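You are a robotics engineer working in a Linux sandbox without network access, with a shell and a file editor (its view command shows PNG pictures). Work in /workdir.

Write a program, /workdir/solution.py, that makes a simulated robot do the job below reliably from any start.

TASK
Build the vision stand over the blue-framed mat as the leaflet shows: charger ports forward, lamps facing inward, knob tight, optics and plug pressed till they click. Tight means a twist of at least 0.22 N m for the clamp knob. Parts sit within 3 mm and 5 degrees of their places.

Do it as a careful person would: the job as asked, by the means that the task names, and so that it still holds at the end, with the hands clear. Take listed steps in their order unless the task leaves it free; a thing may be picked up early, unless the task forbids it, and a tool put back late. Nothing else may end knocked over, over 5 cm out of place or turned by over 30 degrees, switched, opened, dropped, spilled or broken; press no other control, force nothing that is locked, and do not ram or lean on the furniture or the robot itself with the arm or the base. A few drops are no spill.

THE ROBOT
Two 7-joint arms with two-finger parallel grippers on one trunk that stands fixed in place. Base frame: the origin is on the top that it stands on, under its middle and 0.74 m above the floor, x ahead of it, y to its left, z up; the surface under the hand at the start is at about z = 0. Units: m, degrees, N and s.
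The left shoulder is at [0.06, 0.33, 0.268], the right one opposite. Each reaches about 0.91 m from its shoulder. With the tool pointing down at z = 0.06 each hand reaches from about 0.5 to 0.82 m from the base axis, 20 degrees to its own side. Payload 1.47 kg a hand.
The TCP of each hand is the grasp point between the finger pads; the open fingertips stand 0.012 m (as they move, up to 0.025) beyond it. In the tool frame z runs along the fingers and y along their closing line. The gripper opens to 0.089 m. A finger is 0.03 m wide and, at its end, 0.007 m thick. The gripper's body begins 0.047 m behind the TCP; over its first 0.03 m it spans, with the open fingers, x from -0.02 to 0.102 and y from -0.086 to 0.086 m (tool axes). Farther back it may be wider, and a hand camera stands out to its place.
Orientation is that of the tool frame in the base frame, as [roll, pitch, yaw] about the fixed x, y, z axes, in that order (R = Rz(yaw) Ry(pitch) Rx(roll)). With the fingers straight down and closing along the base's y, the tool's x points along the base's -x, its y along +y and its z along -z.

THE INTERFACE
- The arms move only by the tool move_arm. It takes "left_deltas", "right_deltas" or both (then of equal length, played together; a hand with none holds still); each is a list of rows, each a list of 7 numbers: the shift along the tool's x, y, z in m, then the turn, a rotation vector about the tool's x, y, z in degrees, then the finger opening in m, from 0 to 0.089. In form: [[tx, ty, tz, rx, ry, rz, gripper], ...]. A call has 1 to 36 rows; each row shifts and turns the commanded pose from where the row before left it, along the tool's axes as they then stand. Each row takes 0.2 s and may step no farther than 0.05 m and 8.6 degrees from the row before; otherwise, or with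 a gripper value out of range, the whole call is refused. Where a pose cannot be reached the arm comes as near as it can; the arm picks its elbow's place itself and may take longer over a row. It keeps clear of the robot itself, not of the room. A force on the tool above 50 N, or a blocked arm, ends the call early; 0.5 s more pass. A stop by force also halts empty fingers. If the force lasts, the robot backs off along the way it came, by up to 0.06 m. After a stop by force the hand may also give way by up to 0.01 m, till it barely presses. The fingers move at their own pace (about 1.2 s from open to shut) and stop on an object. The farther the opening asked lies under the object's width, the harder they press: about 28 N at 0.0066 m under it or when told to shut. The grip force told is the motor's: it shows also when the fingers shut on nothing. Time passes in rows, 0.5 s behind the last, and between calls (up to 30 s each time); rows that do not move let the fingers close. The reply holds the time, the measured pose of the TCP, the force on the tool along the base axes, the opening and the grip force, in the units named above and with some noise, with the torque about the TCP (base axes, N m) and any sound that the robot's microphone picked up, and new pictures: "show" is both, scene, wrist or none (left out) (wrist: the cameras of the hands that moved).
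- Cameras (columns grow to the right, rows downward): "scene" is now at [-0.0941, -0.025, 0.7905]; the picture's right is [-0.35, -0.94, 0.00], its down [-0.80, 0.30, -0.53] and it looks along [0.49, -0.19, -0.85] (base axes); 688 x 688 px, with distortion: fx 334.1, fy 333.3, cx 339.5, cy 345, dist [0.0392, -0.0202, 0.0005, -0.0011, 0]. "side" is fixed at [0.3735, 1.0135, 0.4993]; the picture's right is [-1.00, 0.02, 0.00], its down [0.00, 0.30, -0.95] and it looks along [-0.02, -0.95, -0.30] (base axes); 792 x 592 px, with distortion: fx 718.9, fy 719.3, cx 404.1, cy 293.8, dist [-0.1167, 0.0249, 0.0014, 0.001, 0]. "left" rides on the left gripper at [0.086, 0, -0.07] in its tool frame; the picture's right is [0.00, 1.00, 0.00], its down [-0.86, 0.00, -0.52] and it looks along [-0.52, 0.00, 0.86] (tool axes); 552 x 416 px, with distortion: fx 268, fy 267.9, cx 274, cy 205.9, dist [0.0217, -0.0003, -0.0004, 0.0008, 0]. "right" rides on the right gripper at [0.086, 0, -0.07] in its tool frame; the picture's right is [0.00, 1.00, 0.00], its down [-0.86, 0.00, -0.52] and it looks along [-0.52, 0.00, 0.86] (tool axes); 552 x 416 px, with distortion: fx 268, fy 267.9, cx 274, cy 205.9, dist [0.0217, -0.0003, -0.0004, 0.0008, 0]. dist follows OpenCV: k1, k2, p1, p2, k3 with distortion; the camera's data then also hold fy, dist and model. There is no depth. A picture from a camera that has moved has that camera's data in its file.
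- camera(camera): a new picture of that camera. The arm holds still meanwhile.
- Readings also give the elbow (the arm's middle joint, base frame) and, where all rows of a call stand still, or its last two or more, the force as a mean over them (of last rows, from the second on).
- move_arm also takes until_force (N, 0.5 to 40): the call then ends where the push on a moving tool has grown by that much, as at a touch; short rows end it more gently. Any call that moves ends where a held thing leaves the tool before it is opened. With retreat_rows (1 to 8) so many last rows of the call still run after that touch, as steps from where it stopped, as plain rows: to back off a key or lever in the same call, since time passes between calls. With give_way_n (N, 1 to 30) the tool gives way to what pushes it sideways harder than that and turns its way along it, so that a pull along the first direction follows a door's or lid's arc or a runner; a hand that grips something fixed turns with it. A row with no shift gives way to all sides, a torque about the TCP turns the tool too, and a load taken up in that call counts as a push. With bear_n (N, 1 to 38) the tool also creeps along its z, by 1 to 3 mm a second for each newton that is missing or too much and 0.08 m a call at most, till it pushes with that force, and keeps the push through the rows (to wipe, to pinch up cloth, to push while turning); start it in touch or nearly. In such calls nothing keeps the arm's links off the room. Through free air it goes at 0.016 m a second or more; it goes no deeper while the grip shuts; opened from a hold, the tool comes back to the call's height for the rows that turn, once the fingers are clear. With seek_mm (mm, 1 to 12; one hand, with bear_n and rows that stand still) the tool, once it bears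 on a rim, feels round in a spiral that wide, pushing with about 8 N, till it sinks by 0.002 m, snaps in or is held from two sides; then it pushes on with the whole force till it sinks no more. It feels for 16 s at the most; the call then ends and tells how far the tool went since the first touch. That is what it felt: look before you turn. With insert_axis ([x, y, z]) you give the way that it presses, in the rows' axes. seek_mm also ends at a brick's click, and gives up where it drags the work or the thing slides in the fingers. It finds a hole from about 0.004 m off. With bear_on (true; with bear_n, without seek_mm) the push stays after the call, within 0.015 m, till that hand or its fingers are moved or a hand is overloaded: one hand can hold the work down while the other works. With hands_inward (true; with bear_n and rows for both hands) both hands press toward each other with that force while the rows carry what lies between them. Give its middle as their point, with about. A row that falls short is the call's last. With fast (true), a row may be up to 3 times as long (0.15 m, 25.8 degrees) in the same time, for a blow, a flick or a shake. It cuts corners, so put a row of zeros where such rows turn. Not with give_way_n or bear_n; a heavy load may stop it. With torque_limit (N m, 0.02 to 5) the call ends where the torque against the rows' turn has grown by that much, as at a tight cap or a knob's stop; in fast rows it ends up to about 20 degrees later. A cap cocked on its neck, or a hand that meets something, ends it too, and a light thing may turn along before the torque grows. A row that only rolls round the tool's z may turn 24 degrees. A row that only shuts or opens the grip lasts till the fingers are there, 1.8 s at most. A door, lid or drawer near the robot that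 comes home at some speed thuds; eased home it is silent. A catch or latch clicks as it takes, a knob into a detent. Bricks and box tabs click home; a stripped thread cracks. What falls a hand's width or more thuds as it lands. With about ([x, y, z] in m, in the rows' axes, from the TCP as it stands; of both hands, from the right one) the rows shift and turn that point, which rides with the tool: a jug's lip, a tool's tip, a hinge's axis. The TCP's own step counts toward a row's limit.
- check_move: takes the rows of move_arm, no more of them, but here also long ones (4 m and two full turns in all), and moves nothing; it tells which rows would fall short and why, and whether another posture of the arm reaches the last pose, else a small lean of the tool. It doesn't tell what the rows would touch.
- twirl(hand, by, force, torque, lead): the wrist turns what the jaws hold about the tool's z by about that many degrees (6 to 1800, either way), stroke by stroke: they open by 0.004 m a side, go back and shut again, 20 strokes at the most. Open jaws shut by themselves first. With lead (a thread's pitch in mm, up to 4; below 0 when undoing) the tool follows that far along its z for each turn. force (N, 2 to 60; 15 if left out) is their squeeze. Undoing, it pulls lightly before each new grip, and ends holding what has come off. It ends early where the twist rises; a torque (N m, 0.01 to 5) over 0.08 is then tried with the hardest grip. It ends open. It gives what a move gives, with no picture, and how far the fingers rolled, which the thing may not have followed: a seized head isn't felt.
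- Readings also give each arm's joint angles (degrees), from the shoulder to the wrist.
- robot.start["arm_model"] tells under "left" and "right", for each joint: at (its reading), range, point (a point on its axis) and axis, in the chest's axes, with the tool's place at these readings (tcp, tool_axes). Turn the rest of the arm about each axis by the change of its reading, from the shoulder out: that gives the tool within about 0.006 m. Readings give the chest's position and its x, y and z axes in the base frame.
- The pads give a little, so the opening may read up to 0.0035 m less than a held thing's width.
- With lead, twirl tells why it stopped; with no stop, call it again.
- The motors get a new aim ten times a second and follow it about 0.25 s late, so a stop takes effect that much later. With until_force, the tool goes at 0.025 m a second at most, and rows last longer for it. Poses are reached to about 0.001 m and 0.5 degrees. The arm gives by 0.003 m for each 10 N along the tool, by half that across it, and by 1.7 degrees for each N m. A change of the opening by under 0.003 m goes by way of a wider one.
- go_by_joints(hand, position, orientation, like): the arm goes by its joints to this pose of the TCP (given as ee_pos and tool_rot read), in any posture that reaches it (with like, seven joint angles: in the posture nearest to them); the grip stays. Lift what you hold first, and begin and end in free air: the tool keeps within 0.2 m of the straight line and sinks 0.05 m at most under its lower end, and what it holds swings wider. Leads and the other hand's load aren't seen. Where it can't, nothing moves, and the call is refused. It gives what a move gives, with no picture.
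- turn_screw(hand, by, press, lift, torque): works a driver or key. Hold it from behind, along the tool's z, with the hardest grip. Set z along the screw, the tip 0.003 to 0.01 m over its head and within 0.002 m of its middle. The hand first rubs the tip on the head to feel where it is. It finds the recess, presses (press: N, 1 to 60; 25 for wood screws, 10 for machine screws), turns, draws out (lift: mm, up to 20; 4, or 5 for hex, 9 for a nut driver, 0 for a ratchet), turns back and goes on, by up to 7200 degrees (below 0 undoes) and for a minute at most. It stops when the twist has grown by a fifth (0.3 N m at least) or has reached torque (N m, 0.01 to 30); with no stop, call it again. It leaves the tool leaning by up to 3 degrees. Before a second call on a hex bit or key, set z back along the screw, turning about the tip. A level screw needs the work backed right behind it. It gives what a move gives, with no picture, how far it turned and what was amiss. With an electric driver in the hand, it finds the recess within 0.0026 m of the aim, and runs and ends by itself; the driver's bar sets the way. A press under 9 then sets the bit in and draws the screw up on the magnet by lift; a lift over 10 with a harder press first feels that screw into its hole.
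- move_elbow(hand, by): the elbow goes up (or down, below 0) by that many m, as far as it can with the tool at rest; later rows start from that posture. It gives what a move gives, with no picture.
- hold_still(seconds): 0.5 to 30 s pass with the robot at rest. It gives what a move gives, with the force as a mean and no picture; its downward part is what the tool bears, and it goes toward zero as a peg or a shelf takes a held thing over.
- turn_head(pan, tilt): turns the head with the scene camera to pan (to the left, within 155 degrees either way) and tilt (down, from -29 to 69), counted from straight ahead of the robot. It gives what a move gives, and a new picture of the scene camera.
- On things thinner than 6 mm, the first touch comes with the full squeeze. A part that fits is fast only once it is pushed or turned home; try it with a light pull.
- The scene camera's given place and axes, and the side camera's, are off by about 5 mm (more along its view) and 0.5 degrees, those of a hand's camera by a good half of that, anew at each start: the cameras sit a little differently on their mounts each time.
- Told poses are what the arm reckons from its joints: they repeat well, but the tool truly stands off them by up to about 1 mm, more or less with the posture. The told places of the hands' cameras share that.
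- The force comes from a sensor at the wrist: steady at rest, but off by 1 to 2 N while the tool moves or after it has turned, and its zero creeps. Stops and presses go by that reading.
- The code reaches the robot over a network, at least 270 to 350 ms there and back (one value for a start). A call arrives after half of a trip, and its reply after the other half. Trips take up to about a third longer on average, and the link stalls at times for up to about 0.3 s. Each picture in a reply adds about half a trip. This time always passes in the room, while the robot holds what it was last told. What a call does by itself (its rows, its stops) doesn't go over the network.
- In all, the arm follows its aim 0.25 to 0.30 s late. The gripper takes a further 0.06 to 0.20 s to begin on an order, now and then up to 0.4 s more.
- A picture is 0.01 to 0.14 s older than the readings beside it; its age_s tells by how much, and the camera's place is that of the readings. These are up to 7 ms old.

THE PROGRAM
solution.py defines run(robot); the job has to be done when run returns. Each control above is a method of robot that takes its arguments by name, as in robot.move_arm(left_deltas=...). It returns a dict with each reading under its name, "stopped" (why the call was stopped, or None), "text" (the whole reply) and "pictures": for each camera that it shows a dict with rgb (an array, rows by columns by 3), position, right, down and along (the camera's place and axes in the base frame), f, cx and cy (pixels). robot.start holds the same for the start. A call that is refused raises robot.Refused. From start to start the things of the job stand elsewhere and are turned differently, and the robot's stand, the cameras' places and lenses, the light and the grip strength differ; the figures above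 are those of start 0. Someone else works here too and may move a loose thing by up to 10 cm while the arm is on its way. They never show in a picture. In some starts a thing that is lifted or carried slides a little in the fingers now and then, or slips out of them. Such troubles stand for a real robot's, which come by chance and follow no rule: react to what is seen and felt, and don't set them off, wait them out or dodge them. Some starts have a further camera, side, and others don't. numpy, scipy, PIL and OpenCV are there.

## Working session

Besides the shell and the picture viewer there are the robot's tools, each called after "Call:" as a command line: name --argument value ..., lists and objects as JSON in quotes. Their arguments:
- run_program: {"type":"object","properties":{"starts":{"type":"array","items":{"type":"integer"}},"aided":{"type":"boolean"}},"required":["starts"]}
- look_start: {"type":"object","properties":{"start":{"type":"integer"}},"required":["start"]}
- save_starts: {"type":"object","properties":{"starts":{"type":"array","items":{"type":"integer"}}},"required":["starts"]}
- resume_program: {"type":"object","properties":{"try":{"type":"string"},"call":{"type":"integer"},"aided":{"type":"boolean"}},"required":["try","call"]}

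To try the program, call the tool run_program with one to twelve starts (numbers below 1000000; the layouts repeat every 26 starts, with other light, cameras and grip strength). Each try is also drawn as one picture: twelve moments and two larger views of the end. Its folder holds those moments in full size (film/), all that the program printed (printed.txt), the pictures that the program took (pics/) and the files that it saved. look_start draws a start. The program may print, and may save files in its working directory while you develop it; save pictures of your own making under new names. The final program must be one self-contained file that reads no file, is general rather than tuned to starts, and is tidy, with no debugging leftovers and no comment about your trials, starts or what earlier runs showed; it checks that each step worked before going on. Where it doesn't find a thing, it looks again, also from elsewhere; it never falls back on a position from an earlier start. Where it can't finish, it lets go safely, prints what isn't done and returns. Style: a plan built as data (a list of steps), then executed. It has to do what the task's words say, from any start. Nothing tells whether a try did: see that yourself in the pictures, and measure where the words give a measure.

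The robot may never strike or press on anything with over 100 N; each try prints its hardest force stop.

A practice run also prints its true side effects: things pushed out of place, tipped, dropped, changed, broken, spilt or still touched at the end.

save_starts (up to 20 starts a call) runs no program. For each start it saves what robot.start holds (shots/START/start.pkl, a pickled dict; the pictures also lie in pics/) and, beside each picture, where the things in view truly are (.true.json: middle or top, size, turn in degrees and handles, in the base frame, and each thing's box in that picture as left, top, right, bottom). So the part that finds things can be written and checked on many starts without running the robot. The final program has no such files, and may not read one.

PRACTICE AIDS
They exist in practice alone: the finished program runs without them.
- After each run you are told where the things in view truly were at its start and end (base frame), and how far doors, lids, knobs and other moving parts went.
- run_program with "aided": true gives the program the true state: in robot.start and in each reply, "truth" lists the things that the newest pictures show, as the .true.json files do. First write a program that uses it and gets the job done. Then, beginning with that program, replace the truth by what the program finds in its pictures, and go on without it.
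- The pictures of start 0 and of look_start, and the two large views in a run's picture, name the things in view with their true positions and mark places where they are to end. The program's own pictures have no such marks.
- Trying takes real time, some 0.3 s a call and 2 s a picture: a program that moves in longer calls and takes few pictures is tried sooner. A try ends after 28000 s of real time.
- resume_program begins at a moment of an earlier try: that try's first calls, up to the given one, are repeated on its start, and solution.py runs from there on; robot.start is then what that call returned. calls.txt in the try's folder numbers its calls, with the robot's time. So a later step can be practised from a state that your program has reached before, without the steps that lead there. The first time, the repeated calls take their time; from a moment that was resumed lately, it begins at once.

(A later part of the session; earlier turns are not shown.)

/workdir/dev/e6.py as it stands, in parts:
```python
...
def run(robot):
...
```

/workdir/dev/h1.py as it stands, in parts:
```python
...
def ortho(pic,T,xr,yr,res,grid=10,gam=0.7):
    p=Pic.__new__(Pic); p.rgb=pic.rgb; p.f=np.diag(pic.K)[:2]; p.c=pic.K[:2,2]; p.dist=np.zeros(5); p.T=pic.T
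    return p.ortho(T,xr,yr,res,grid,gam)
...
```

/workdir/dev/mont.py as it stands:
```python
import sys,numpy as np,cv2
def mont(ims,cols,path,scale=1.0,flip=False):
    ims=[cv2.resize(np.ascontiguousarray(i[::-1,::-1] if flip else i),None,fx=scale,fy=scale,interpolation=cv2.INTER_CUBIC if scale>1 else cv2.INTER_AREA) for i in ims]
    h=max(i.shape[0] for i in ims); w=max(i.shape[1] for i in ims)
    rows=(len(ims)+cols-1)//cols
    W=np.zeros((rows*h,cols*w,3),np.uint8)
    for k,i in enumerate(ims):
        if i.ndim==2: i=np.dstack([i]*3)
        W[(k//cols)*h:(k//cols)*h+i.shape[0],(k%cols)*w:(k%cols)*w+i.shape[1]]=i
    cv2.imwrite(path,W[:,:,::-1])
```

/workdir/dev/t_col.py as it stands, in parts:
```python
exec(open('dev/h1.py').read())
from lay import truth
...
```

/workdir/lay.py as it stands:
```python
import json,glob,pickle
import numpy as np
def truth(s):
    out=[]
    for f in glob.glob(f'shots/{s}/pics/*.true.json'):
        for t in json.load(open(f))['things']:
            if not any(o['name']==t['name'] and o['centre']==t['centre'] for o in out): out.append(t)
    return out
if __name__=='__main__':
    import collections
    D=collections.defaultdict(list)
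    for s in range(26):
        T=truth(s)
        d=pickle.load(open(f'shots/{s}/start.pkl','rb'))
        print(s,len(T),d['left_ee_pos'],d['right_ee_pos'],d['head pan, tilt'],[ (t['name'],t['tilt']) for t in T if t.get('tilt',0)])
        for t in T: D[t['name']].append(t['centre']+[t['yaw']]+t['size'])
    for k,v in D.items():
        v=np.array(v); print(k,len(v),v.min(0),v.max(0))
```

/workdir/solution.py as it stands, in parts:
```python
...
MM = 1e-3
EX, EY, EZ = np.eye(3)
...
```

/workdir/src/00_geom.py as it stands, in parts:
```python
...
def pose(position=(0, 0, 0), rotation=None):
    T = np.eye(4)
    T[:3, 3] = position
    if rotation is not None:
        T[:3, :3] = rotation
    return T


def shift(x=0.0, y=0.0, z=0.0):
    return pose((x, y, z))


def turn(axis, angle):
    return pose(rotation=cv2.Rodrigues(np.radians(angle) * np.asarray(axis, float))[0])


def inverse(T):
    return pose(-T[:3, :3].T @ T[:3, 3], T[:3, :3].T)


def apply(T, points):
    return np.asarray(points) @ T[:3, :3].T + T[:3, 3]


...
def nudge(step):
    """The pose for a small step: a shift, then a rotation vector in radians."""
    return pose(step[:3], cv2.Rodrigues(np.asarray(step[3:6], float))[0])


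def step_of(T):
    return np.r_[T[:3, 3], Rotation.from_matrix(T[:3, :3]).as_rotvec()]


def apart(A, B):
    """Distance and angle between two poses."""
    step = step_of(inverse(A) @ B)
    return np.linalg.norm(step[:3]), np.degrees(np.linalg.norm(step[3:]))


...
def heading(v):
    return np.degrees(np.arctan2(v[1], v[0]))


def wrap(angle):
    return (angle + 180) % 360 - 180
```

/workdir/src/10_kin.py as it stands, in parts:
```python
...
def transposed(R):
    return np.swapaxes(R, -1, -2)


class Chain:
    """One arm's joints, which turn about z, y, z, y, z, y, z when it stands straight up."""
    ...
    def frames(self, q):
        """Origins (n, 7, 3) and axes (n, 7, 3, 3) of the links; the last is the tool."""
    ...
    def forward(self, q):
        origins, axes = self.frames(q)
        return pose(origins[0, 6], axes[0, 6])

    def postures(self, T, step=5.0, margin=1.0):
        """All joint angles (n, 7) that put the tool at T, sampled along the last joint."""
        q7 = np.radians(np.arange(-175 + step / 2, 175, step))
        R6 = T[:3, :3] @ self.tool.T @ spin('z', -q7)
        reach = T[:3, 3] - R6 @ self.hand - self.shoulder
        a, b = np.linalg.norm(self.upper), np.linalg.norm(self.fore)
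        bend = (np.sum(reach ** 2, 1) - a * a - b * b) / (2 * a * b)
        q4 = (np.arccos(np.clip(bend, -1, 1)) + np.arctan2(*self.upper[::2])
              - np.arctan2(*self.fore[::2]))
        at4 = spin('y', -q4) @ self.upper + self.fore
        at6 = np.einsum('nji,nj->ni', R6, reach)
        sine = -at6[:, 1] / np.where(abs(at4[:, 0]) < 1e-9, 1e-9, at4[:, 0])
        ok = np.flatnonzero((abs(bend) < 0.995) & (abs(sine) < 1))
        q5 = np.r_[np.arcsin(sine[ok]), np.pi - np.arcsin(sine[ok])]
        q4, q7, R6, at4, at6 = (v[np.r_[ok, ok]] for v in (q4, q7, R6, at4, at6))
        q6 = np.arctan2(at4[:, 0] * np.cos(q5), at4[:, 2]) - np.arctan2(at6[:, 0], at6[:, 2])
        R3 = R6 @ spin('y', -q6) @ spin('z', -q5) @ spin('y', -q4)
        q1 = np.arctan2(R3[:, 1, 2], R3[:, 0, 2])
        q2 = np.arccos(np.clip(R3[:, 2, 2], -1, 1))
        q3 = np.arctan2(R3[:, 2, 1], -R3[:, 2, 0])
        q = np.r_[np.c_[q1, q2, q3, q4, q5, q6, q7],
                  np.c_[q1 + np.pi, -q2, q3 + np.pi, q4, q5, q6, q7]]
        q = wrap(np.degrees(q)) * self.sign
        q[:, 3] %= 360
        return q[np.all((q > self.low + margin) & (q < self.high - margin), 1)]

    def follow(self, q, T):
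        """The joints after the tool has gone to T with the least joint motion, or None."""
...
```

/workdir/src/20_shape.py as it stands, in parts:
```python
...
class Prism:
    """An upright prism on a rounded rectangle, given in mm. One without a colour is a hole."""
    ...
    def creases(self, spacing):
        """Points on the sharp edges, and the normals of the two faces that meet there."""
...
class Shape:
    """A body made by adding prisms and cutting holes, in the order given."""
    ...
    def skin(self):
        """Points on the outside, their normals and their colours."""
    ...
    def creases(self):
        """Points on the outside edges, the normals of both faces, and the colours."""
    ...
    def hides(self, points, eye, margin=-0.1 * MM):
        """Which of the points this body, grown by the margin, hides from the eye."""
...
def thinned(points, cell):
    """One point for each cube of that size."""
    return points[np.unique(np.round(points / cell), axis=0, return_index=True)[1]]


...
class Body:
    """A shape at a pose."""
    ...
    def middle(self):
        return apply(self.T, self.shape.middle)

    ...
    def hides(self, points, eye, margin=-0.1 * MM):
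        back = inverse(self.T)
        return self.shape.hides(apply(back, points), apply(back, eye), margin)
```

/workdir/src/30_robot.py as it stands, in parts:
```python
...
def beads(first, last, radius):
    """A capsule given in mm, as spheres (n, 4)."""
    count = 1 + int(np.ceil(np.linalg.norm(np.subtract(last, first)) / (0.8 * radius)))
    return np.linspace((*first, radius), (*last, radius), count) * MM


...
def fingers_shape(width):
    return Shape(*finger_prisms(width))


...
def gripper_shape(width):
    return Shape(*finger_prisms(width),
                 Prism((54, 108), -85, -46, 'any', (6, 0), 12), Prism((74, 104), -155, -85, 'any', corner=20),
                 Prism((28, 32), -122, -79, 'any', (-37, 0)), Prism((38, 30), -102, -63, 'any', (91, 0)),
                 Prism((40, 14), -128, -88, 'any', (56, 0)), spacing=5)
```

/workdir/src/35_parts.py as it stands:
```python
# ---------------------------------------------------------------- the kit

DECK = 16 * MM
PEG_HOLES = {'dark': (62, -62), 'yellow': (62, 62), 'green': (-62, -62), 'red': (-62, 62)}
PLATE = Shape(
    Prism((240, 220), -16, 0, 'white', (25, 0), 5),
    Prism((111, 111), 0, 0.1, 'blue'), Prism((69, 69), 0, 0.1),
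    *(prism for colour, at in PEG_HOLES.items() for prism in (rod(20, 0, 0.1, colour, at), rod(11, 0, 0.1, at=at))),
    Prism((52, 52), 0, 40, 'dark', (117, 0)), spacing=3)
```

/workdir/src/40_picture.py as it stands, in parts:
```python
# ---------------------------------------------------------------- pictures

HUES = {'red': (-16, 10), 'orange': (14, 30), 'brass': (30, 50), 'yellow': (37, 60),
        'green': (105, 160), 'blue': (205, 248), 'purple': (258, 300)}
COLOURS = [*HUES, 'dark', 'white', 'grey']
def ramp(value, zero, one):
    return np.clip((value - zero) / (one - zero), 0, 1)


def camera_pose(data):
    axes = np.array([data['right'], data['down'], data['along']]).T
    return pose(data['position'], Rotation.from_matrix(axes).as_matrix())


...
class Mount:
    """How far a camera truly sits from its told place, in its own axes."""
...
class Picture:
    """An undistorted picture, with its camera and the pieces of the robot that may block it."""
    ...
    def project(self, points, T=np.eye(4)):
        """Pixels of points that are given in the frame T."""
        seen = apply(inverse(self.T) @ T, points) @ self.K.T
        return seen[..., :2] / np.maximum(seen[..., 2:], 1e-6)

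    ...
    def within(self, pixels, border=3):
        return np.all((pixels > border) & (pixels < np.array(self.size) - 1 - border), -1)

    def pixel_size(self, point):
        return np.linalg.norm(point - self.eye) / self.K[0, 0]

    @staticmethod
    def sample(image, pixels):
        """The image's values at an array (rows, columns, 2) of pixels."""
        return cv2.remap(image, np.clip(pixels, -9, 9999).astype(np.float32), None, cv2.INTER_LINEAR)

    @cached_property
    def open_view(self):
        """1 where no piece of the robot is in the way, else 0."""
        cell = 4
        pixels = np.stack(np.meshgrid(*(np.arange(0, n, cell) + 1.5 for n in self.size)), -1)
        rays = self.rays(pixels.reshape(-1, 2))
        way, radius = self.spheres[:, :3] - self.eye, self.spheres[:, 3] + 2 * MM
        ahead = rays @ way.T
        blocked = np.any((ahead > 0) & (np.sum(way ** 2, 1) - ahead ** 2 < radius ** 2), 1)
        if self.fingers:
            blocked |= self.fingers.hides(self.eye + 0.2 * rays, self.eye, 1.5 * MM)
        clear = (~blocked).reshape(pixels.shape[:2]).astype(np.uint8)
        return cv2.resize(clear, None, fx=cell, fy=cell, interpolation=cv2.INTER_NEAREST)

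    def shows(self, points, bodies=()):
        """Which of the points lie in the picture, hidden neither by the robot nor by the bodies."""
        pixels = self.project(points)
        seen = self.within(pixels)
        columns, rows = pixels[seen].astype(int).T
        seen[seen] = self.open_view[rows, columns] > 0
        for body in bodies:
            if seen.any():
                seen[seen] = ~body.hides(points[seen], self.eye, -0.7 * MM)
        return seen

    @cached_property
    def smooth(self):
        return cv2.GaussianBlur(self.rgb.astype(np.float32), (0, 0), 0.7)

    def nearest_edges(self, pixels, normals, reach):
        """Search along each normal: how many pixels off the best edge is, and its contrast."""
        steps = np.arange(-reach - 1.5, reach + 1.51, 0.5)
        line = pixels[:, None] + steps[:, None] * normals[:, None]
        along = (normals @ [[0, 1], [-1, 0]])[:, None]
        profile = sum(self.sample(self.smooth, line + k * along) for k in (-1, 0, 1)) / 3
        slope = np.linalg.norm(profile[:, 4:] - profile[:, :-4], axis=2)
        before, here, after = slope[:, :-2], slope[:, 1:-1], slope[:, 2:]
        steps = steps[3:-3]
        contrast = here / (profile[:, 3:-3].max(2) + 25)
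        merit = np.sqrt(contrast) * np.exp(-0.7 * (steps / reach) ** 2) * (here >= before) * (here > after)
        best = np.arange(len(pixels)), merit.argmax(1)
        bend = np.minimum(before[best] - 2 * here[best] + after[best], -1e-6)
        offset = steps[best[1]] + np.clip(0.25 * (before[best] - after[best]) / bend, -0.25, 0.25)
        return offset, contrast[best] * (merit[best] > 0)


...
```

View /workdir/pics/a.png

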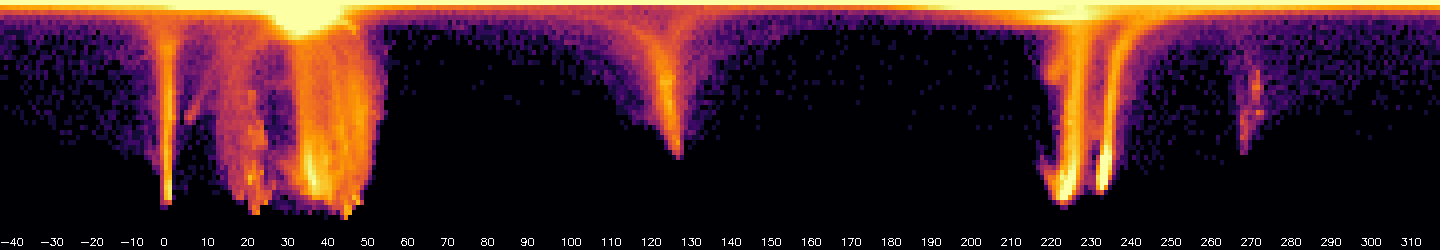

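```bash
cd /workdir; python3 - <<'E'
s=open('src/40_picture.py').read()
s=s.replace("""HUES = {'red': (-16, 10), 'orange': (14, 30), 'brass': (30, 50), 'yellow': (37, 60),
        'green': (105, 160), 'blue': (205, 248), 'purple': (258, 300)}""","""HUES = {'red': (-12, 7), 'orange': (13, 28), 'brass': (31, 47), 'yellow': (39, 58),
        'green': (105, 145), 'blue': (210, 245), 'purple': (260, 290)}""")
s=s.replace("""    def nearest_edges(""",'''    @cached_property
    def colours(self):
        """For each of COLOURS, how well each pixel matches it, from 0 to 1."""
        value = self.smooth.max(2)
        plain = (np.ptp(self.smooth, axis=2) < 0.2 * value) & (value > 50) & (value < 240) & (self.open_view > 0)
        sample = self.smooth[plain][::7] if plain.sum() > 500 else np.full((1, 3), 150.0)
        rgb = (self.smooth / np.median(sample / sample.mean(1, keepdims=True), 0)).astype(np.float32)
        value = rgb.max(2)
        hue = cv2.cvtColor(rgb, cv2.COLOR_RGB2HSV)[..., 0]
        vivid = ramp(np.ptp(rgb, axis=2) / (value + 20), 0.18, 0.34)
        maps = [vivid * ramp(abs(wrap(hue - (a + b) / 2)) - (b - a) / 2, 4, 0) for a, b in HUES.values()]
        ground = np.where(plain, value, np.median(sample)).clip(0, 255).astype(np.uint8)
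        level = value / cv2.medianBlur(ground, 101)
        dark = ramp(level, 0.6, 0.42)
        maps += [(1 - vivid) * share for share in (dark, ramp(level, 1.0, 1.15), 1 - dark)]
        return np.array(maps, np.float16)

    def nearest_edges(''')
open('src/40_picture.py','w').write(s)
E
cat > src/45_search.py <<'E'
# ---------------------------------------------------------------- finding shapes by colour

def directions(count):
    """Unit vectors spread evenly over the sphere."""
    z = 1 - (2 * np.arange(count) + 1) / count
    angle = np.arange(count) * np.pi * (3 - np.sqrt(5))
    return np.c_[np.sqrt(1 - z * z) * np.cos(angle), np.sqrt(1 - z * z) * np.sin(angle), z]


class Stencil:
    """Points on a shape that should show its colours, and points beside it that should not."""
    ways = directions(160)

    def __init__(self, shape):
        points, normals, colours = shape.skin
        names = [name for name in COLOURS if name in colours]
        shares = np.array([np.sum(colours == name) ** 0.4 for name in names])
        random = np.random.default_rng(0)
        picks = np.concatenate([random.choice(np.flatnonzero(colours == name), int(130 * share / shares.sum()))
                                for name, share in zip(names, shares)])
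        points, normals, colours = points[picks], normals[picks], colours[picks]
        rim, a, b, rim_colours = shape.creases
        picks = random.choice(len(rim), 40)
        halo = np.r_[points[::2] + 3.5 * MM * normals[::2], (rim + 2.5 * MM * (a + b))[picks]]
        halo_colours = np.r_[colours[::2], rim_colours[picks]]
        telling = ~np.isin(halo_colours, ('any', 'grey'))
        halo, halo_colours = halo[telling], halo_colours[telling]
        self.middle = shape.middle
        self.points = np.insert(np.r_[points, halo], 3, 1, 1).T.astype(np.float32)
        self.colours = np.array([COLOURS.index(name) for name in np.r_[colours, halo_colours]])
        groups = np.r_[colours, ['halo'] * len(halo)]
        self.groups = (groups[:, None] == np.array(names + ['halo'])).astype(np.float32)
        self.weights = np.array([np.r_[np.maximum(normals @ way - 0.1, 0) * ~shape.hides(points, 9 * way),
                                       ~shape.hides(halo - way, 9 * way, 1.5 * MM)]
                                 for way in self.ways], np.float32)

    def scores(self, poses, pictures):
        """How well the colours match at each of the poses (n, 4, 4), from 0 to 1."""
        middles = poses[:, :3, :3] @ self.middle + poses[:, :3, 3]
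        matched, seen, expected = np.zeros((3, len(poses), self.groups.shape[1]))
        for picture in pictures:
            if not picture.within(picture.project(middles), -20).any():
                continue
            way = np.einsum('nji,nj->ni', poses[:, :3, :3], picture.eye - middles)
            weights = self.weights[np.argmax(way @ self.ways.T, 1)]
            weights /= np.linalg.norm(way, axis=1, keepdims=True)
            u, v, depth = np.moveaxis((picture.K @ inverse(picture.T)[:3] @ poses).astype(np.float32)
                                      @ self.points, 1, 0)
            (columns, rows), depth = picture.size, np.maximum(depth, 1e-3)
            u, v = (u / depth + 0.5).astype(np.int32), (v / depth + 0.5).astype(np.int32)
            inside = (u > 0) & (u < columns) & (v > 0) & (v < rows)
            index = (v * columns + u) * inside
            expected = np.maximum(expected, weights @ self.groups)
            weights = weights * (inside & (picture.open_view.take(index) > 0))
            seen += weights @ self.groups
            matched += (weights * picture.colours.take(index + self.colours * rows * columns)) @ self.groups
        share = matched / np.maximum(seen, 0.6 * expected + 1e-6)
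        say = np.sqrt(expected[:, :-1]) + 1e-6
        inside = (np.sum(say * np.sqrt(share[:, :-1]), 1) / say.sum(1)) ** 2
        return inside * (1 - share[:, -1])

    def climb(self, poses, pictures, spread, rounds=6, tries=40):
        """Improve each pose by shrinking random steps; the spread is in mm and degrees."""
        random = np.random.default_rng(0)
        spread = np.r_[np.array(spread[:3]) * MM, np.radians(spread[3:])]
        for shrink in 0.7 ** np.arange(rounds):
            steps = random.normal(size=(tries, 6)) * spread * shrink
            steps[0] = 0
            middles = poses[:, :3, :3] @ self.middle + poses[:, :3, 3]
            tried = np.repeat(poses[:, None], tries, 1)
            tried[..., :3, :3] = Rotation.from_rotvec(steps[:, 3:]).as_matrix() @ tried[..., :3, :3]
            tried[..., :3, 3] = middles[:, None] + steps[:, :3] - tried[..., :3, :3] @ self.middle
            scores = self.scores(tried.reshape(-1, 4, 4), pictures).reshape(len(poses), tries)
            poses = tried[np.arange(len(poses)), scores.argmax(1)]
        return poses, scores.max(1)


stencil_of = cache(Stencil)


def colour_spots(pictures, colour, height, size, middle, reach, count):
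    """The places at that height round which the pictures agree best on the colour."""
    cell = 3 * MM
    line = np.arange(-reach, reach, cell)
    grid = np.stack(np.meshgrid(middle[0] + line, middle[1] + line, [height]), -1)[:, :, 0]
    total = seen = 0
    for picture in pictures:
        pixels = picture.project(grid)
        clear = picture.sample(picture.open_view.astype(np.float32), pixels)
        total += clear * picture.sample(picture.colours[COLOURS.index(colour)].astype(np.float32), pixels)
        seen += clear
    agreed = (total / (seen + 0.3)) ** 2
    near, wide = (ndimage.gaussian_filter(agreed, size / cell * k) for k in (0.3, 0.6))
    spots = near - 0.8 * wide
    peaks = (spots == ndimage.maximum_filter(spots, 5)) & (spots > 0.005)
    return grid[peaks][np.argsort(-spots[peaks])[:count]]


def find_plate(pictures):
    """The base plate, found by its blue frame and coloured rings, or None."""
    spots = colour_spots(pictures, 'blue', DECK, 0.13, (0.35, 0), 0.6, 4)
    if not len(spots):
        return None
    poses = np.array([pose(spot) @ turn(EZ, yaw) for spot in spots for yaw in range(0, 360, 15)])
    poses, scores = stencil_of(PLATE).climb(poses, pictures, (12, 12, 0, 0, 0, 8), rounds=8)
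    return Body(PLATE, poses[scores.argmax()]) if scores.max() > 0.3 else None


E
cat > src/50_motion.py <<'E'
# ---------------------------------------------------------------- moving the arms

class Trouble(Exception):
    """Something that was tried did not work."""


class Room:
    """What an arm must keep off: the table, the wall behind it, and a cloud of points."""

    def __init__(self, points, wall):
        self.points, self.wall = points, wall
        self.tree = cKDTree(points)

    def distance(self, points, limit):
        nearest = np.minimum(self.tree.query(points, distance_upper_bound=limit)[0], limit)
        return np.minimum(nearest, np.minimum(points[..., 2], -apply(inverse(self.wall), points)[..., 0]))

    def near(self, point, reach):
        return self.points[self.tree.query_ball_point(point, reach)]


def gaps(a, b):
    """The gap between each sphere of a (n, i, 4) and each of b (n, j, 4)."""
    squares = (np.sum(a[..., :3] ** 2, -1)[..., None] + np.sum(b[..., :3] ** 2, -1)[..., None, :]
               - 2 * a[..., :3] @ transposed(b[..., :3]))
    return np.sqrt(np.maximum(squares, 0)) - a[..., 3, None] - b[..., None, :, 3]


@cache
def sparse_cloud(shape):
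    return thinned(np.r_[shape.creases[0], shape.skin[0]], 14 * MM)


class Arm:
    """One arm: its readings, its clearances and its moves."""
    SELF_GAP, ROOM_GAP, TOOL_GAP = 14 * MM, 20 * MM, 14 * MM
    PACE = np.array([1.0, 1.0, 0.8, 0.8, 0.6, 0.6, 0.4])
    MAY_MEET = (LIMB_LINKS[:, None] - LIMB_LINKS >= 3) | ((LIMB_LINKS[:, None] == 6) & (LIMB_LINKS == 4))

    def __init__(self, robot, name):
        self.robot, self.name = robot, name
        self.chain = Chain(robot.start['arm_model'][name], robot.start['chest position'])
        self.foot = Body(ARM_FOOT, pose(self.chain.shoulder * [1, 1, 0]))
        self.mount = Mount()
        self.other = None
        self.load = None
        self.opening = OPEN
        self.read(robot.start)
        self.camera = inverse(self.T) @ camera_pose(robot.start['pictures'][name])

    def read(self, reply):
        position, angles, self.q, self.force, self.torque = (
            np.array(reply[f'{self.name}_{key}'], float)
            for key in ('ee_pos', 'tool_rot', 'joint angles', 'contact_force', 'ft_torque'))
        self.T = pose(position, Rotation.from_euler('xyz', angles, degrees=True).as_matrix())
        self.width = reply[f'{self.name}_gripper_width']
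        return reply

    def picture(self):
        data = self.robot.camera(camera=self.name)['pictures'][self.name]
        tool = camera_pose(data) @ inverse(self.camera)
        spheres = np.r_[self.spheres(self.q)[0, LIMB_LINKS < 5], self.neighbours()]
        return Picture(data, self.mount, spheres, Body(fingers_shape(round(self.width, 4)), tool))

    # Clearances

    def spheres(self, q):
        origins, axes = self.chain.frames(q)
        middles = origins[:, LIMB_LINKS] + np.einsum('nkij,kj->nki', axes[:, LIMB_LINKS], LIMB_BEADS[:, :3])
        return np.insert(middles, 3, LIMB_BEADS[:, 3], 2)

    def neighbours(self):
        return np.r_[self.other.spheres(self.other.q)[0], beads(*MAST_POLE), beads(*HEAD)]

    def limb_slack(self, q, room):
        """For each posture, how much more room the links have than they need."""
        own = self.spheres(q)
        inner = np.minimum(gaps(own, own)[:, self.MAY_MEET].min(1), gaps(own, self.neighbours()).min((1, 2)))
        limbs = own[:, (LIMB_LINKS > 0) & (LIMB_LINKS < 6)]
        outer = (room.distance(limbs[..., :3], 0.09) - limbs[..., 3]).min(1)
        return np.minimum(inner - self.SELF_GAP, outer - self.ROOM_GAP)

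    def tool_slack(self, positions, rotations, room, opening=None, load=None):
        """For each tool pose, how much more room the gripper and its load have than they need."""
        points = sparse_cloud(gripper_shape(round(opening or self.width, 2)))
        load = load or self.load
        if load:
            points = np.r_[points, apply(load.T, sparse_cloud(load.shape))]
        points = points @ transposed(rotations) + positions[..., None, :]
        return room.distance(points, 0.03).min(-1) - self.TOOL_GAP

    def slack(self, q, room):
        origins, axes = self.chain.frames(q)
        return np.minimum(self.limb_slack(q, room), self.tool_slack(origins[:, 6], axes[:, 6], room))

    def choose_posture(self, poses, room, near=None):
        """A posture at the first pose from which the tool can go on through the others.

        Gives it with a measure of its awkwardness, or None.
        """
        near = self.q if near is None else near
        options = self.chain.postures(poses[-1], 7.0)
        if not len(options):
            return None
        slack = self.limb_slack(options, room)
        ends = np.minimum(options - self.chain.low, self.chain.high - options)
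        awkward = (2 * ramp(slack, 0.02, 0) + np.sum(ramp(ends, 20, 0) ** 2, 1) + ramp(options[:, 3], 55, 25)
                   + 0.5 * ramp(abs(options[:, 1]), 12, 0) + 0.5 * ramp(abs(options[:, 5]), 15, 0)
                   + np.sum((options[:, [2, 4]] / 130) ** 2, 1))
        travel = np.linalg.norm((options - near) * self.PACE, axis=1) / 250
        for index in [i for i in np.argsort(awkward + travel) if slack[i] > 0][:12:2]:
            path = [options[index]]
            for T in poses[-2::-1]:
                path.append(self.chain.follow(path[-1], T))
                if path[-1] is None or abs(path[-1] - path[-2]).max() > 50:
                    break
            else:
                if self.limb_slack(np.array(path), room).min() > 0:
                    return path[-1], awkward[index]
        return None

    # Moves through free air

    def route(self, goal, room):
        """Postures that lead to the goal along clear straight lines of the joints, or None."""
        floor = np.minimum(self.slack(np.array([self.q, goal]), room) - MM, 0)

        def clear(a, b):
            line = np.linspace(a, b, 2 + int(np.linalg.norm((b - a) * self.PACE) / 2))
            nearness = [ramp(np.linalg.norm((line - end) * self.PACE, axis=1), 25, 8) for end in (self.q, goal)]
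            needed = np.min(floor[:, None] * nearness, 0)
            return all(np.all(self.slack(line[part], room) >= needed[part])
                       for part in (slice(len(line) // 2 % 5, None, 5), slice(None)))

        def raised(q):
            higher = self.chain.follow(q, shift(z=0.1) @ self.chain.forward(q))
            return [[q]] + ([[q, higher]] if higher is not None and clear(q, higher) else [])

        def nearest(tree, q):
            return min(tree, key=lambda branch: np.linalg.norm((branch[-1] - q) * self.PACE))

        def shortened(path):
            if len(path) == 1:
                return []
            skip = next(i for i in range(len(path) - 1, 0, -1) if i == 1 or clear(path[0], path[i]))
            return [path[skip]] + shortened(path[skip:])

        if clear(self.q, goal):
            return [goal]
        trees = raised(self.q), raised(goal)
        for out, back in itertools.product(*trees):
            if len(out + back) > 2 and clear(out[-1], back[-1]):
                return shortened(out + back[::-1])
        random = np.random.default_rng(0)
        for count in range(300):
            aim = self.q + random.random() * (goal - self.q)
            aim[1::2] += random.random() * (UPRIGHT[1::2] - aim[1::2])
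            aim = np.clip(aim + random.normal(size=7) * min(5 + count, 60), self.chain.low + 8, self.chain.high - 8)
            if self.slack(aim, room)[0] < 0:
                continue
            branches = [nearest(tree, aim) for tree in trees]
            reached = [clear(branch[-1], aim) for branch in branches]
            if all(reached):
                return shortened(branches[0] + [aim] + branches[1][::-1])
            for tree, branch in itertools.compress(zip(trees, branches), reached):
                tree.append(branch + [aim])
        return None

    def legs(self, a, b):
        """Cut a line of the joints into legs on which the tool keeps near a straight line."""
        tcp = self.chain.frames(np.linspace(a, b, 9))[0][:, 6]
        bulge = np.linalg.norm(tcp - np.linspace(tcp[0], tcp[-1], 9), axis=1).max()
        if bulge < 0.12 and tcp[:, 2].min() > min(tcp[0, 2], tcp[-1, 2]) - 0.03:
            return [b]
        return self.legs(a, (a + b) / 2) + self.legs((a + b) / 2, b)

    def travel(self, goal, room):
        """Go to a posture by the joints."""
        route = self.route(goal, room)
        if route is None:
            raise Trouble(f'the {self.name} arm has no clear way')
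        for q in [q for a, b in itertools.pairwise([self.q] + route) for q in self.legs(a, b)]:
            T = self.chain.forward(q)
            angles = Rotation.from_matrix(T[:3, :3]).as_euler('xyz', degrees=True)
            try:
                reply = self.read(self.robot.go_by_joints(
                    hand=self.name, position=T[:3, 3].tolist(), orientation=angles.tolist(), like=q.tolist()))
            except self.robot.Refused as refusal:
                raise Trouble(f'the {self.name} arm cannot go there: {refusal}') from None
            if reply['stopped']:
                raise Trouble(f'the {self.name} arm was stopped: {reply["stopped"]}')

    # Straight moves

    def rows(self, *poses, step=0.02, swing=6.0):
        """Rows that lead from where the tool is through the poses."""
        rows = []
        for a, b in itertools.pairwise((self.T, *poses)):
            distance, angle = apart(a, b)
            count = int(max(1, np.ceil(distance / step), np.ceil(angle / swing)))
            whole = step_of(inverse(a) @ b)
            for i in range(count):
                row = step_of(inverse(nudge(whole * i / count)) @ nudge(whole * (i + 1) / count))
                rows.append([*row[:3].tolist(), *np.degrees(row[3:]).tolist(), self.opening])
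        return rows

    def still(self, count):
        return [[0.0] * 6 + [self.opening]] * count

    def play(self, rows, **options):
        for first in range(0, len(rows), 36):
            reply = self.read(self.robot.move_arm(**{f'{self.name}_deltas': rows[first:first + 36]}, **options))
            if reply['stopped']:
                break
        return reply

    def grip(self, opening):
        self.opening = float(np.clip(opening, 0, OPEN))
        return self.play(self.still(1))


UPRIGHT = np.array([0.0, -30, 0, 125, 0, 85, 0])


E
cat > dev/spy.py <<'E'
import time as _time, pickle as _pickle
np.set_printoptions(precision=2,suppress=True,linewidth=200)
_LOG=open('log.txt','w')
def log(*a): print(*a,file=_LOG,flush=True)
class Spy:
    def __init__(s,robot): s._r=robot; s.start=robot.start; s.Refused=robot.Refused; s.n=0; s.t0=_time.time(); s.truth=robot.start.get('truth'); s.last=robot.start; s.inside=0
    def __getattr__(s,name):
        def call(**kw):
            s.n+=1; t=_time.time()
            h=kw.get('hand') or kw.get('camera') or ('left' if 'left_deltas' in kw else 'right')
            opts={k:v for k,v in kw.items() if k not in('hand','camera','left_deltas','right_deltas','position','orientation','like')}
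            rows=kw.get(h+'_deltas')
            head=f'  #{s.n} {name} {h[0]} '+(f'{len(rows)}r ' if rows else '')+(str(opts) if opts else '')
            try: o=getattr(s._r,name)(**kw)
            except s.Refused as e: log(head,'REFUSED',np.array(kw.get('like',[])),e); s.n-=1; raise
            s.inside+=_time.time()-t
            if 'truth' in o and o['truth']: s.truth=o['truth']
            notes=[l for l in o['text'].split('\n') if not l.startswith(('left_','right_','chest','head','clock','left joints allow','right joints allow','truth','taken'))]
            if h+'_ee_pos' in o:
                s.last=o
                dq=' dq%.0f'%abs(np.array(kw['like'])-o[h+'_joint angles']).max()+' q'+str(np.round(o[h+'_joint angles']).astype(int)) if 'like' in kw else ''
                log(head,'t',o['clock'],'p',np.array(o[h+'_ee_pos'])*1000,'F',np.array(o[h+'_contact_force']),'M',np.array(o[h+'_ft_torque']),'w',round(o[h+'_gripper_width']*1000,1),o[h+'_grip_force'],dq,*notes)
            else: log(head,*[n[:300] for n in notes])
            return o
        return call
def slim(p):
    return dict(rgb=p.rgb,K=p.K,size=p.size,told=p.told,error=p.mount.error,spheres=p.spheres,hand=getattr(p,'hand',None),width=getattr(p,'width',None),tool=p.fingers.T if p.fingers else None,tag=getattr(p,'tag',None),q=getattr(p,'q',None),n=getattr(p,'n',None))
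PICS=[]
_pic=Arm.picture
def _picture(self):
    p=_pic(self); p.hand=self.name; p.width=self.width; p.q=self.q; p.n=self.robot.n; PICS.append(p); log('    pic',len(PICS)-1); return p
Arm.picture=_picture
def dump(**extra): _pickle.dump(dict(pics=[slim(p) for p in PICS],**extra),open('p.pkl','wb'))
E
cat >> dev/h1.py <<'E'
def load(run):
    if isinstance(run,int): run=glob.glob('/workdir/runs/%03d_*'%run)[0]
    D=pickle.load(open(run+'/p.pkl','rb')); M={}; out=[]
    for d in D['pics']:
        p=Picture.__new__(Picture); p.__dict__.update({k:v for k,v in d.items() if k not in('error','tool')})
        p.mount=M.setdefault(d['hand'],Mount(d['error'])); p.fingers=Body(fingers_shape(round(d['width'],4)),d['tool']); out.append(p)
    D['pics']=out; D['mounts']=M; D['start']=int(run.split('start')[-1]); return D
E
cat > dev/t_plate.py <<'E'
exec(open('dev/h1.py').read())
from lay import truth
ims=[];R=[];acc=0
for s in range(26):
    d=pickle.load(open(f'shots/{s}/start.pkl','rb')); t=time.time()
    pics=[Picture(d['pictures'][c],Mount()) for c in ('scene','left','right')]
    b=find_plate(pics)
    print(s,b.T[:3,3]*1000,round(heading(b.T[:,0])),stencil_of(PLATE).scores(b.T[None],pics),round(time.time()-t,1),end=' | ' if s%2==0 else '\n')
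    R+=[apply(inverse(b.T),t['centre']) for t in truth(s)]
    ims.append(ortho(pics[0],b.T@shift(z=-DECK)@turn(EZ,-90),(-600,450),(-450,450),1.0,0))
R=np.array(R); print(R.min(0),R.max(0))
im=np.percentile(np.array(ims),40,axis=0).astype(np.uint8)
for r in R: cv2.circle(im,(int(600-r[1]*1000),int(450-r[0]*1000)),2,(255,0,255),-1)
for k in range(-400,601,100): cv2.putText(im,str(k),(600-k,890),0,0.4,(255,255,0)); cv2.putText(im,str(k),(0,450-k),0,0.4,(255,255,0))
mont([im],1,'pics/a.png')
E
python3 dev/t_plate.py
```

```text
0 [ 332.91 -207.79   16.  ] 0 [0.76] 1.1 | 1 [293.81 -58.57  16.  ] 1 [0.61] 0.9
2 [ 332.74 -302.56   16.  ] -1 [0.69] 0.9 | 3 [338.45 -56.69  16.  ] 1 [0.63] 1.2
4 [ 330.45 -204.66   16.  ] 0 [0.77] 1.3 | 5 [335.01 -52.21  16.  ] -1 [0.77] 1.3
6 [ 333.9  -156.95   16.  ] -2 [0.62] 1.3 | 7 [286.99 -54.81  16.  ] -1 [0.7] 1.3
8 [288.29 -55.02  16.  ] 0 [0.75] 1.3 | 9 [286.89 -51.65  16.  ] 0 [0.62] 1.4
10 [ 335.55 -107.22   16.  ] 0 [0.81] 1.3 | 11 [ 338.69 -107.65   16.  ] 2 [0.64] 1.3
12 [ 329.76 -101.39   16.  ] 0 [0.74] 1.4 | 13 [ 336.29 -155.94   16.  ] 1 [0.69] 1.3
14 [ 336.59 -307.43   16.  ] 0 [0.75] 1.4 | 15 [333.64 -55.07  16.  ] -1 [0.8] 1.4
16 [ 336.65 -305.33   16.  ] 1 [0.69] 1.3 | 17 [ 330.76 -103.51   16.  ] 1 [0.78] 1.4
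18 [ 331.11 -313.81   16.  ] 0 [0.73] 1.3 | 19 [288.09 -54.34  16.  ] -2 [0.72] 1.1
20 [ 335.49 -398.85   16.  ] -2 [0.67] 1.2 | 21 [ 332.82 -204.63   16.  ] -1 [0.75] 1.1
22 [ 335.72 -309.12   16.  ] -1 [0.78] 1.1 | 23 [284.61 -45.18  16.  ] 0 [0.62] 1.0
24 [ 332.47 -158.42   16.  ] 0 [0.74] 1.0 | 25 [ 333.93 -103.81   16.  ] 0 [0.74] 1.1
[-0.32 -0.34 -0.01] [0.35 0.34 0.07]
```

View /workdir/pics/a.png

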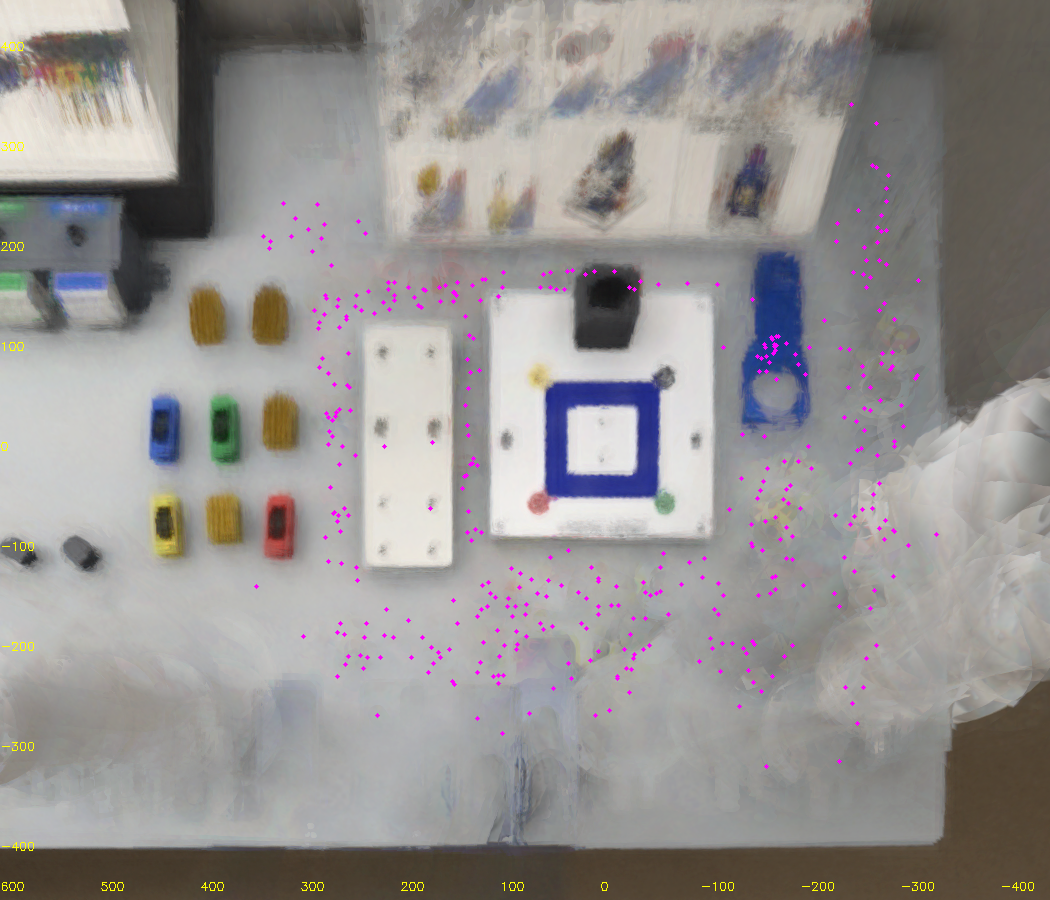

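```bash
cd /workdir; cat >> src/35_parts.py <<'E'
# The furniture of the workplace, in the base plate's frame: x away from the robot, origin on the mat.
LEAFLET = Shape(Prism((300, 424), -3, 0, 'white'), spacing=4)
RACK = Shape(Prism((244, 88), 0, 14, 'white', corner=5), spacing=4)
FURNITURE = [
    (RACK, shift(0, 0.194, -DECK)),
    (LEAFLET, shift(0.208, 0, -DECK) @ turn(EY, -58) @ shift(0.15)),
    (Shape(Prism((60, 400), 0, 130, 'any'), spacing=8), shift(0.335, 0, -DECK)),
    (Shape(Prism((130, 300), 0, 60, 'any', (-120, 50)), Prism((180, 400), 0, 70, 'any'),
           Prism((130, 360), 0, 180, 'any', (20, 20)), Prism((80, 360), 0, 320, 'any', (50, 20)), spacing=8),
     shift(0.3, 0.59, -DECK)),
]
WALL = shift(0.41)
TABLE_LOW, TABLE_HIGH = np.array([-0.39, -0.335]), np.array([0.39, 0.48])


E
cat > src/60_bench.py <<'E'
# ---------------------------------------------------------------- the workplace as seen

class Bench:
    """Both arms, and what is known of the workplace."""

    def __init__(self, robot):
        self.robot = robot
        self.arms = left, right = Arm(robot, 'left'), Arm(robot, 'right')
        left.other, right.other = right, left
        self.plate = None
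        self.parts = []
        self.overview = []

    def furniture(self):
        return ([Body(shape, self.plate.T @ T) for shape, T in FURNITURE]
                + [Body(MAST_FOOT, pose())] + [arm.foot for arm in self.arms])

    def bodies(self):
        return [self.plate] + self.furniture()

    def room(self):
        return Room(np.vstack([body.cloud for body in self.bodies()]), self.plate.T @ WALL)

    def park(self, arm):
        goal = UPRIGHT + [-115, 0, 0, 0, 0, 0, arm.q[6]]
        if abs(arm.q - goal).max() > 10:
            arm.travel(goal, self.room())

    def look(self, arm, target, distance, azimuths, slants):
        """A picture of the target from the first of these directions that the arm can take, or None."""
        self.park(arm.other)
        room = self.room()
        for slant, azimuth in itertools.product(slants, azimuths):
            eye = pose(target) @ turn(EZ, azimuth + 90) @ turn(EX, slant) @ turn(EX, 180) @ shift(z=-distance)
            eye = pose(target) @ turn(EZ, azimuth + 90) @ turn(EX, 180 - slant) @ shift(z=-distance)
            T = eye @ inverse(arm.camera)
            if arm.tool_slack(T[:3, 3], T[:3, :3], room) < 0:
                continue
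            if posture := arm.choose_posture([T], room):
                arm.travel(posture[0], room)
                return arm.picture()
        return None


E
cat > dev/e7.py <<'E'
def run(robot):
    robot=Spy(robot); B=Bench(robot)
    B.plate=find_plate([Picture(robot.start['pictures'][c],Mount()) for c in ('scene','left','right')])
    try:
      for arm in B.arms:
        c=B.plate.T[:3,3]; a=heading(c-arm.chain.shoulder)
        for da,sl in ((-80,25),(0,35),(80,25),(170,15)):
            try:
                p=B.look(arm,c,0.3,a+da+np.array([0,-20,20]),[sl,sl+15])
                if p: p.tag='cal'
            except Trouble as e: print(e)
        for x,y in itertools.product((-0.2,0,0.17),(-0.24,0,0.26)):
            t=apply(B.plate.T,(x,y,-DECK))
            if (x,y)!=(0,0) and (t[1]>0)==(arm.name=='left'):
              try:
                p=B.look(arm,t,0.3,heading(t-arm.chain.shoulder)+np.array([0,40,-40,90,-90,135,-135,180]),[10,25])
                if p: p.tag='sur'
                else: print('no view',t)
              except Trouble as e: print(e)
    finally:
        dump(plate=B.plate.T); print(_time.time()-robot.t0,robot.inside,_time.strftime('%X'))
E
cat > mk.sh <<'E'
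#!/bin/bash
cd /workdir; cat src/*.py "$@" > solution.py; python3 -m py_compile solution.py; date
E
chmod +x mk.sh; ./mk.sh dev/spy.py dev/e7.py
```

```text
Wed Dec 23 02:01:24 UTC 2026
```

Call:
run_program --starts '[3,5,20]'

```text
start 3: the program ran to its end; ended at 74 s after 35 calls; force stops 0; side effects: none; picture: runs/009_start3/film.png
truly, at the start (base frame, m): corner peg middle [0.203, -0.02, 0.015], turned 42.0 degrees; corner peg middle [0.255, 0.075, 0.015], turned -43.0 degrees; corner peg middle [0.139, 0.11, 0.015], turned -18.0 degrees; corner peg middle [0.513, 0.002, 0.015], turned 42.0 degrees; side lamp middle [0.48, 0.189, 0.032], turned -17.0 degrees; side lamp middle [0.206, 0.185, 0.032], turned 131.0 degrees; part nest middle [0.141, -0.171, 0.008], turned -40.0 degrees; demo charger middle [0.275, -0.293, 0.015], turned 53.0 degrees; column middle [0.504, -0.322, 0.085], turned 111.0 degrees; camera arm middle [0.444, -0.23, 0.01], turned -90.0 degrees; clamp collar middle [0.376, 0.204, 0.005], turned 33.0 degrees; clamp knob middle [0.492, 0.088, 0.011], turned -93.0 degrees; ring light middle [0.024, -0.226, 0.014], turned 158.0 degrees; lens middle [0.581, -0.313, 0.021], turned 35.0 degrees; camera middle [0.128, -0.049, 0.019], turned 12.0 degrees; radio plug middle [0.227, -0.147, 0.018], turned 63.0 degrees
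truly, at the end (base frame, m): corner peg middle [0.203, -0.02, 0.015], turned 42.0 degrees; corner peg middle [0.255, 0.075, 0.015], turned -43.0 degrees; corner peg middle [0.139, 0.11, 0.015], turned -18.0 degrees; corner peg middle [0.513, 0.002, 0.015], turned 42.0 degrees; side lamp middle [0.48, 0.189, 0.032], turned -17.0 degrees; side lamp middle [0.206, 0.185, 0.032], turned 131.0 degrees; part nest middle [0.141, -0.171, 0.008], turned -40.0 degrees; demo charger middle [0.275, -0.293, 0.015], turned 53.0 degrees; column middle [0.504, -0.322, 0.085], turned 111.0 degrees; camera arm middle [0.444, -0.23, 0.01], turned -90.0 degrees; clamp collar middle [0.376, 0.204, 0.005], turned 33.0 degrees; clamp knob middle [0.492, 0.088, 0.011], turned -93.0 degrees; ring light middle [0.024, -0.226, 0.014], turned 158.0 degrees; lens middle [0.581, -0.313, 0.021], turned 35.0 degrees; camera middle [0.128, -0.049, 0.019], turned 12.0 degrees; radio plug middle [0.227, -0.147, 0.018], turned 63.0 degrees
the right arm cannot go there: it found no way there; nothing moved
57.16890025138855 52.305020332336426 02:02:39

start 5: the program ran to its end; ended at 78 s after 37 calls; force stops 0; side effects: none; picture: runs/009_start5/film.png
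truly, at the start (base frame, m): corner peg middle [0.226, 0.208, 0.008], turned -59.0 degrees; corner peg middle [0.258, 0.074, 0.008], turned -1.0 degrees; corner peg middle [0.166, -0.083, 0.015], turned 18.0 degrees; corner peg middle [0.171, 0.073, 0.015], turned 99.0 degrees; side lamp middle [0.303, 0.218, 0.015], turned -2.0 degrees; side lamp middle [0.225, -0.155, 0.032], turned 96.0 degrees; part nest middle [0.187, -0.284, 0.008], turned 87.0 degrees; demo charger middle [0.134, -0.192, 0.015], turned -111.0 degrees; column middle [0.363, -0.297, 0.085], turned 63.0 degrees; camera arm middle [0.434, -0.22, 0.01], turned -85.0 degrees; clamp collar middle [0.543, 0.274, 0.005], turned 177.0 degrees; clamp knob middle [0.462, 0.206, 0.011], turned -27.0 degrees; ring light middle [0.591, -0.344, 0.014], turned 151.0 degrees; lens middle [0.3, -0.215, 0.021], turned 165.0 degrees; camera middle [0.122, -0.017, 0.019], turned 118.0 degrees; radio plug middle [0.277, 0.214, 0.008], turned -7.0 degrees
truly, at the end (base frame, m): corner peg middle [0.226, 0.208, 0.008], turned -59.0 degrees; corner peg middle [0.258, 0.074, 0.008], turned -1.0 degrees; corner peg middle [0.166, -0.083, 0.015], turned 18.0 degrees; corner peg middle [0.171, 0.073, 0.015], turned 99.0 degrees; side lamp middle [0.303, 0.218, 0.015], turned -2.0 degrees; side lamp middle [0.225, -0.155, 0.032], turned 96.0 degrees; part nest middle [0.187, -0.284, 0.008], turned 87.0 degrees; demo charger middle [0.134, -0.192, 0.015], turned -111.0 degrees; column middle [0.363, -0.297, 0.085], turned 63.0 degrees; camera arm middle [0.434, -0.22, 0.01], turned -85.0 degrees; clamp collar middle [0.543, 0.274, 0.005], turned 177.0 degrees; clamp knob middle [0.462, 0.206, 0.011], turned -27.0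 degrees; ring light middle [0.591, -0.344, 0.014], turned 151.0 degrees; lens middle [0.3, -0.215, 0.021], turned 165.0 degrees; camera middle [0.122, -0.017, 0.019], turned 118.0 degrees; radio plug middle [0.277, 0.214, 0.008], turned -7.0 degrees
the right arm cannot go there: it found no way there; nothing moved
61.55491399765015 56.267714500427246 02:02:41

start 20: the program ran to its end; ended at 60 s after 34 calls; force stops 0; side effects: none; picture: runs/009_start20/film.png
truly, at the start (base frame, m): corner peg middle [0.379, -0.136, 0.015], turned -124.0 degrees; corner peg middle [0.119, -0.219, 0.015], turned 85.0 degrees; corner peg middle [0.165, -0.438, 0.015], turned -162.0 degrees; corner peg middle [0.137, -0.159, 0.015], turned -178.0 degrees; side lamp middle [0.19, -0.247, 0.032], turned 64.0 degrees; side lamp middle [0.107, -0.408, 0.032], turned 87.0 degrees; part nest middle [0.167, -0.511, 0.008], turned -59.0 degrees; demo charger middle [0.089, -0.636, 0.015], turned -2.0 degrees; column middle [0.528, -0.671, 0.085], turned -118.0 degrees; camera arm middle [0.435, -0.577, 0.01], turned -96.0 degrees; clamp collar middle [0.497, -0.131, 0.005], turned -50.0 degrees; clamp knob middle [0.474, -0.269, 0.011], turned 132.0 degrees; ring light middle [0.388, -0.671, 0.014], turned 170.0 degrees; lens middle [0.499, -0.492, 0.021], turned -33.0 degrees; camera middle [0.275, -0.585, 0.019], turned -72.0 degrees; radio plug middle [0.19, -0.302, 0.018], turned 116.0 degrees
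truly, at the end (base frame, m): corner peg middle [0.379, -0.136, 0.015], turned -124.0 degrees; corner peg middle [0.119, -0.219, 0.015], turned 85.0 degrees; corner peg middle [0.165, -0.438, 0.015], turned -162.0 degrees; corner peg middle [0.137, -0.159, 0.015], turned -178.0 degrees; side lamp middle [0.19, -0.247, 0.032], turned 64.0 degrees; side lamp middle [0.107, -0.408, 0.032], turned 87.0 degrees; part nest middle [0.167, -0.511, 0.008], turned -59.0 degrees; demo charger middle [0.089, -0.636, 0.015], turned -2.0 degrees; column middle [0.528, -0.671, 0.085], turned -118.0 degrees; camera arm middle [0.435, -0.577, 0.01], turned -96.0 degrees; clamp collar middle [0.497, -0.131, 0.005], turned -50.0 degrees; clamp knob middle [0.474, -0.269, 0.011], turned 132.0 degrees; ring light middle [0.388, -0.671, 0.014], turned 170.0 degrees; lens middle [0.499, -0.492, 0.021], turned -33.0 degrees; camera middle [0.275, -0.585, 0.019], turned -72.0 degrees; radio plug middle [0.19, -0.302, 0.018], turned 116.0 degrees
the right arm cannot go there: it found no way there; nothing moved
48.87815022468567 43.96977376937866 02:02:32
```

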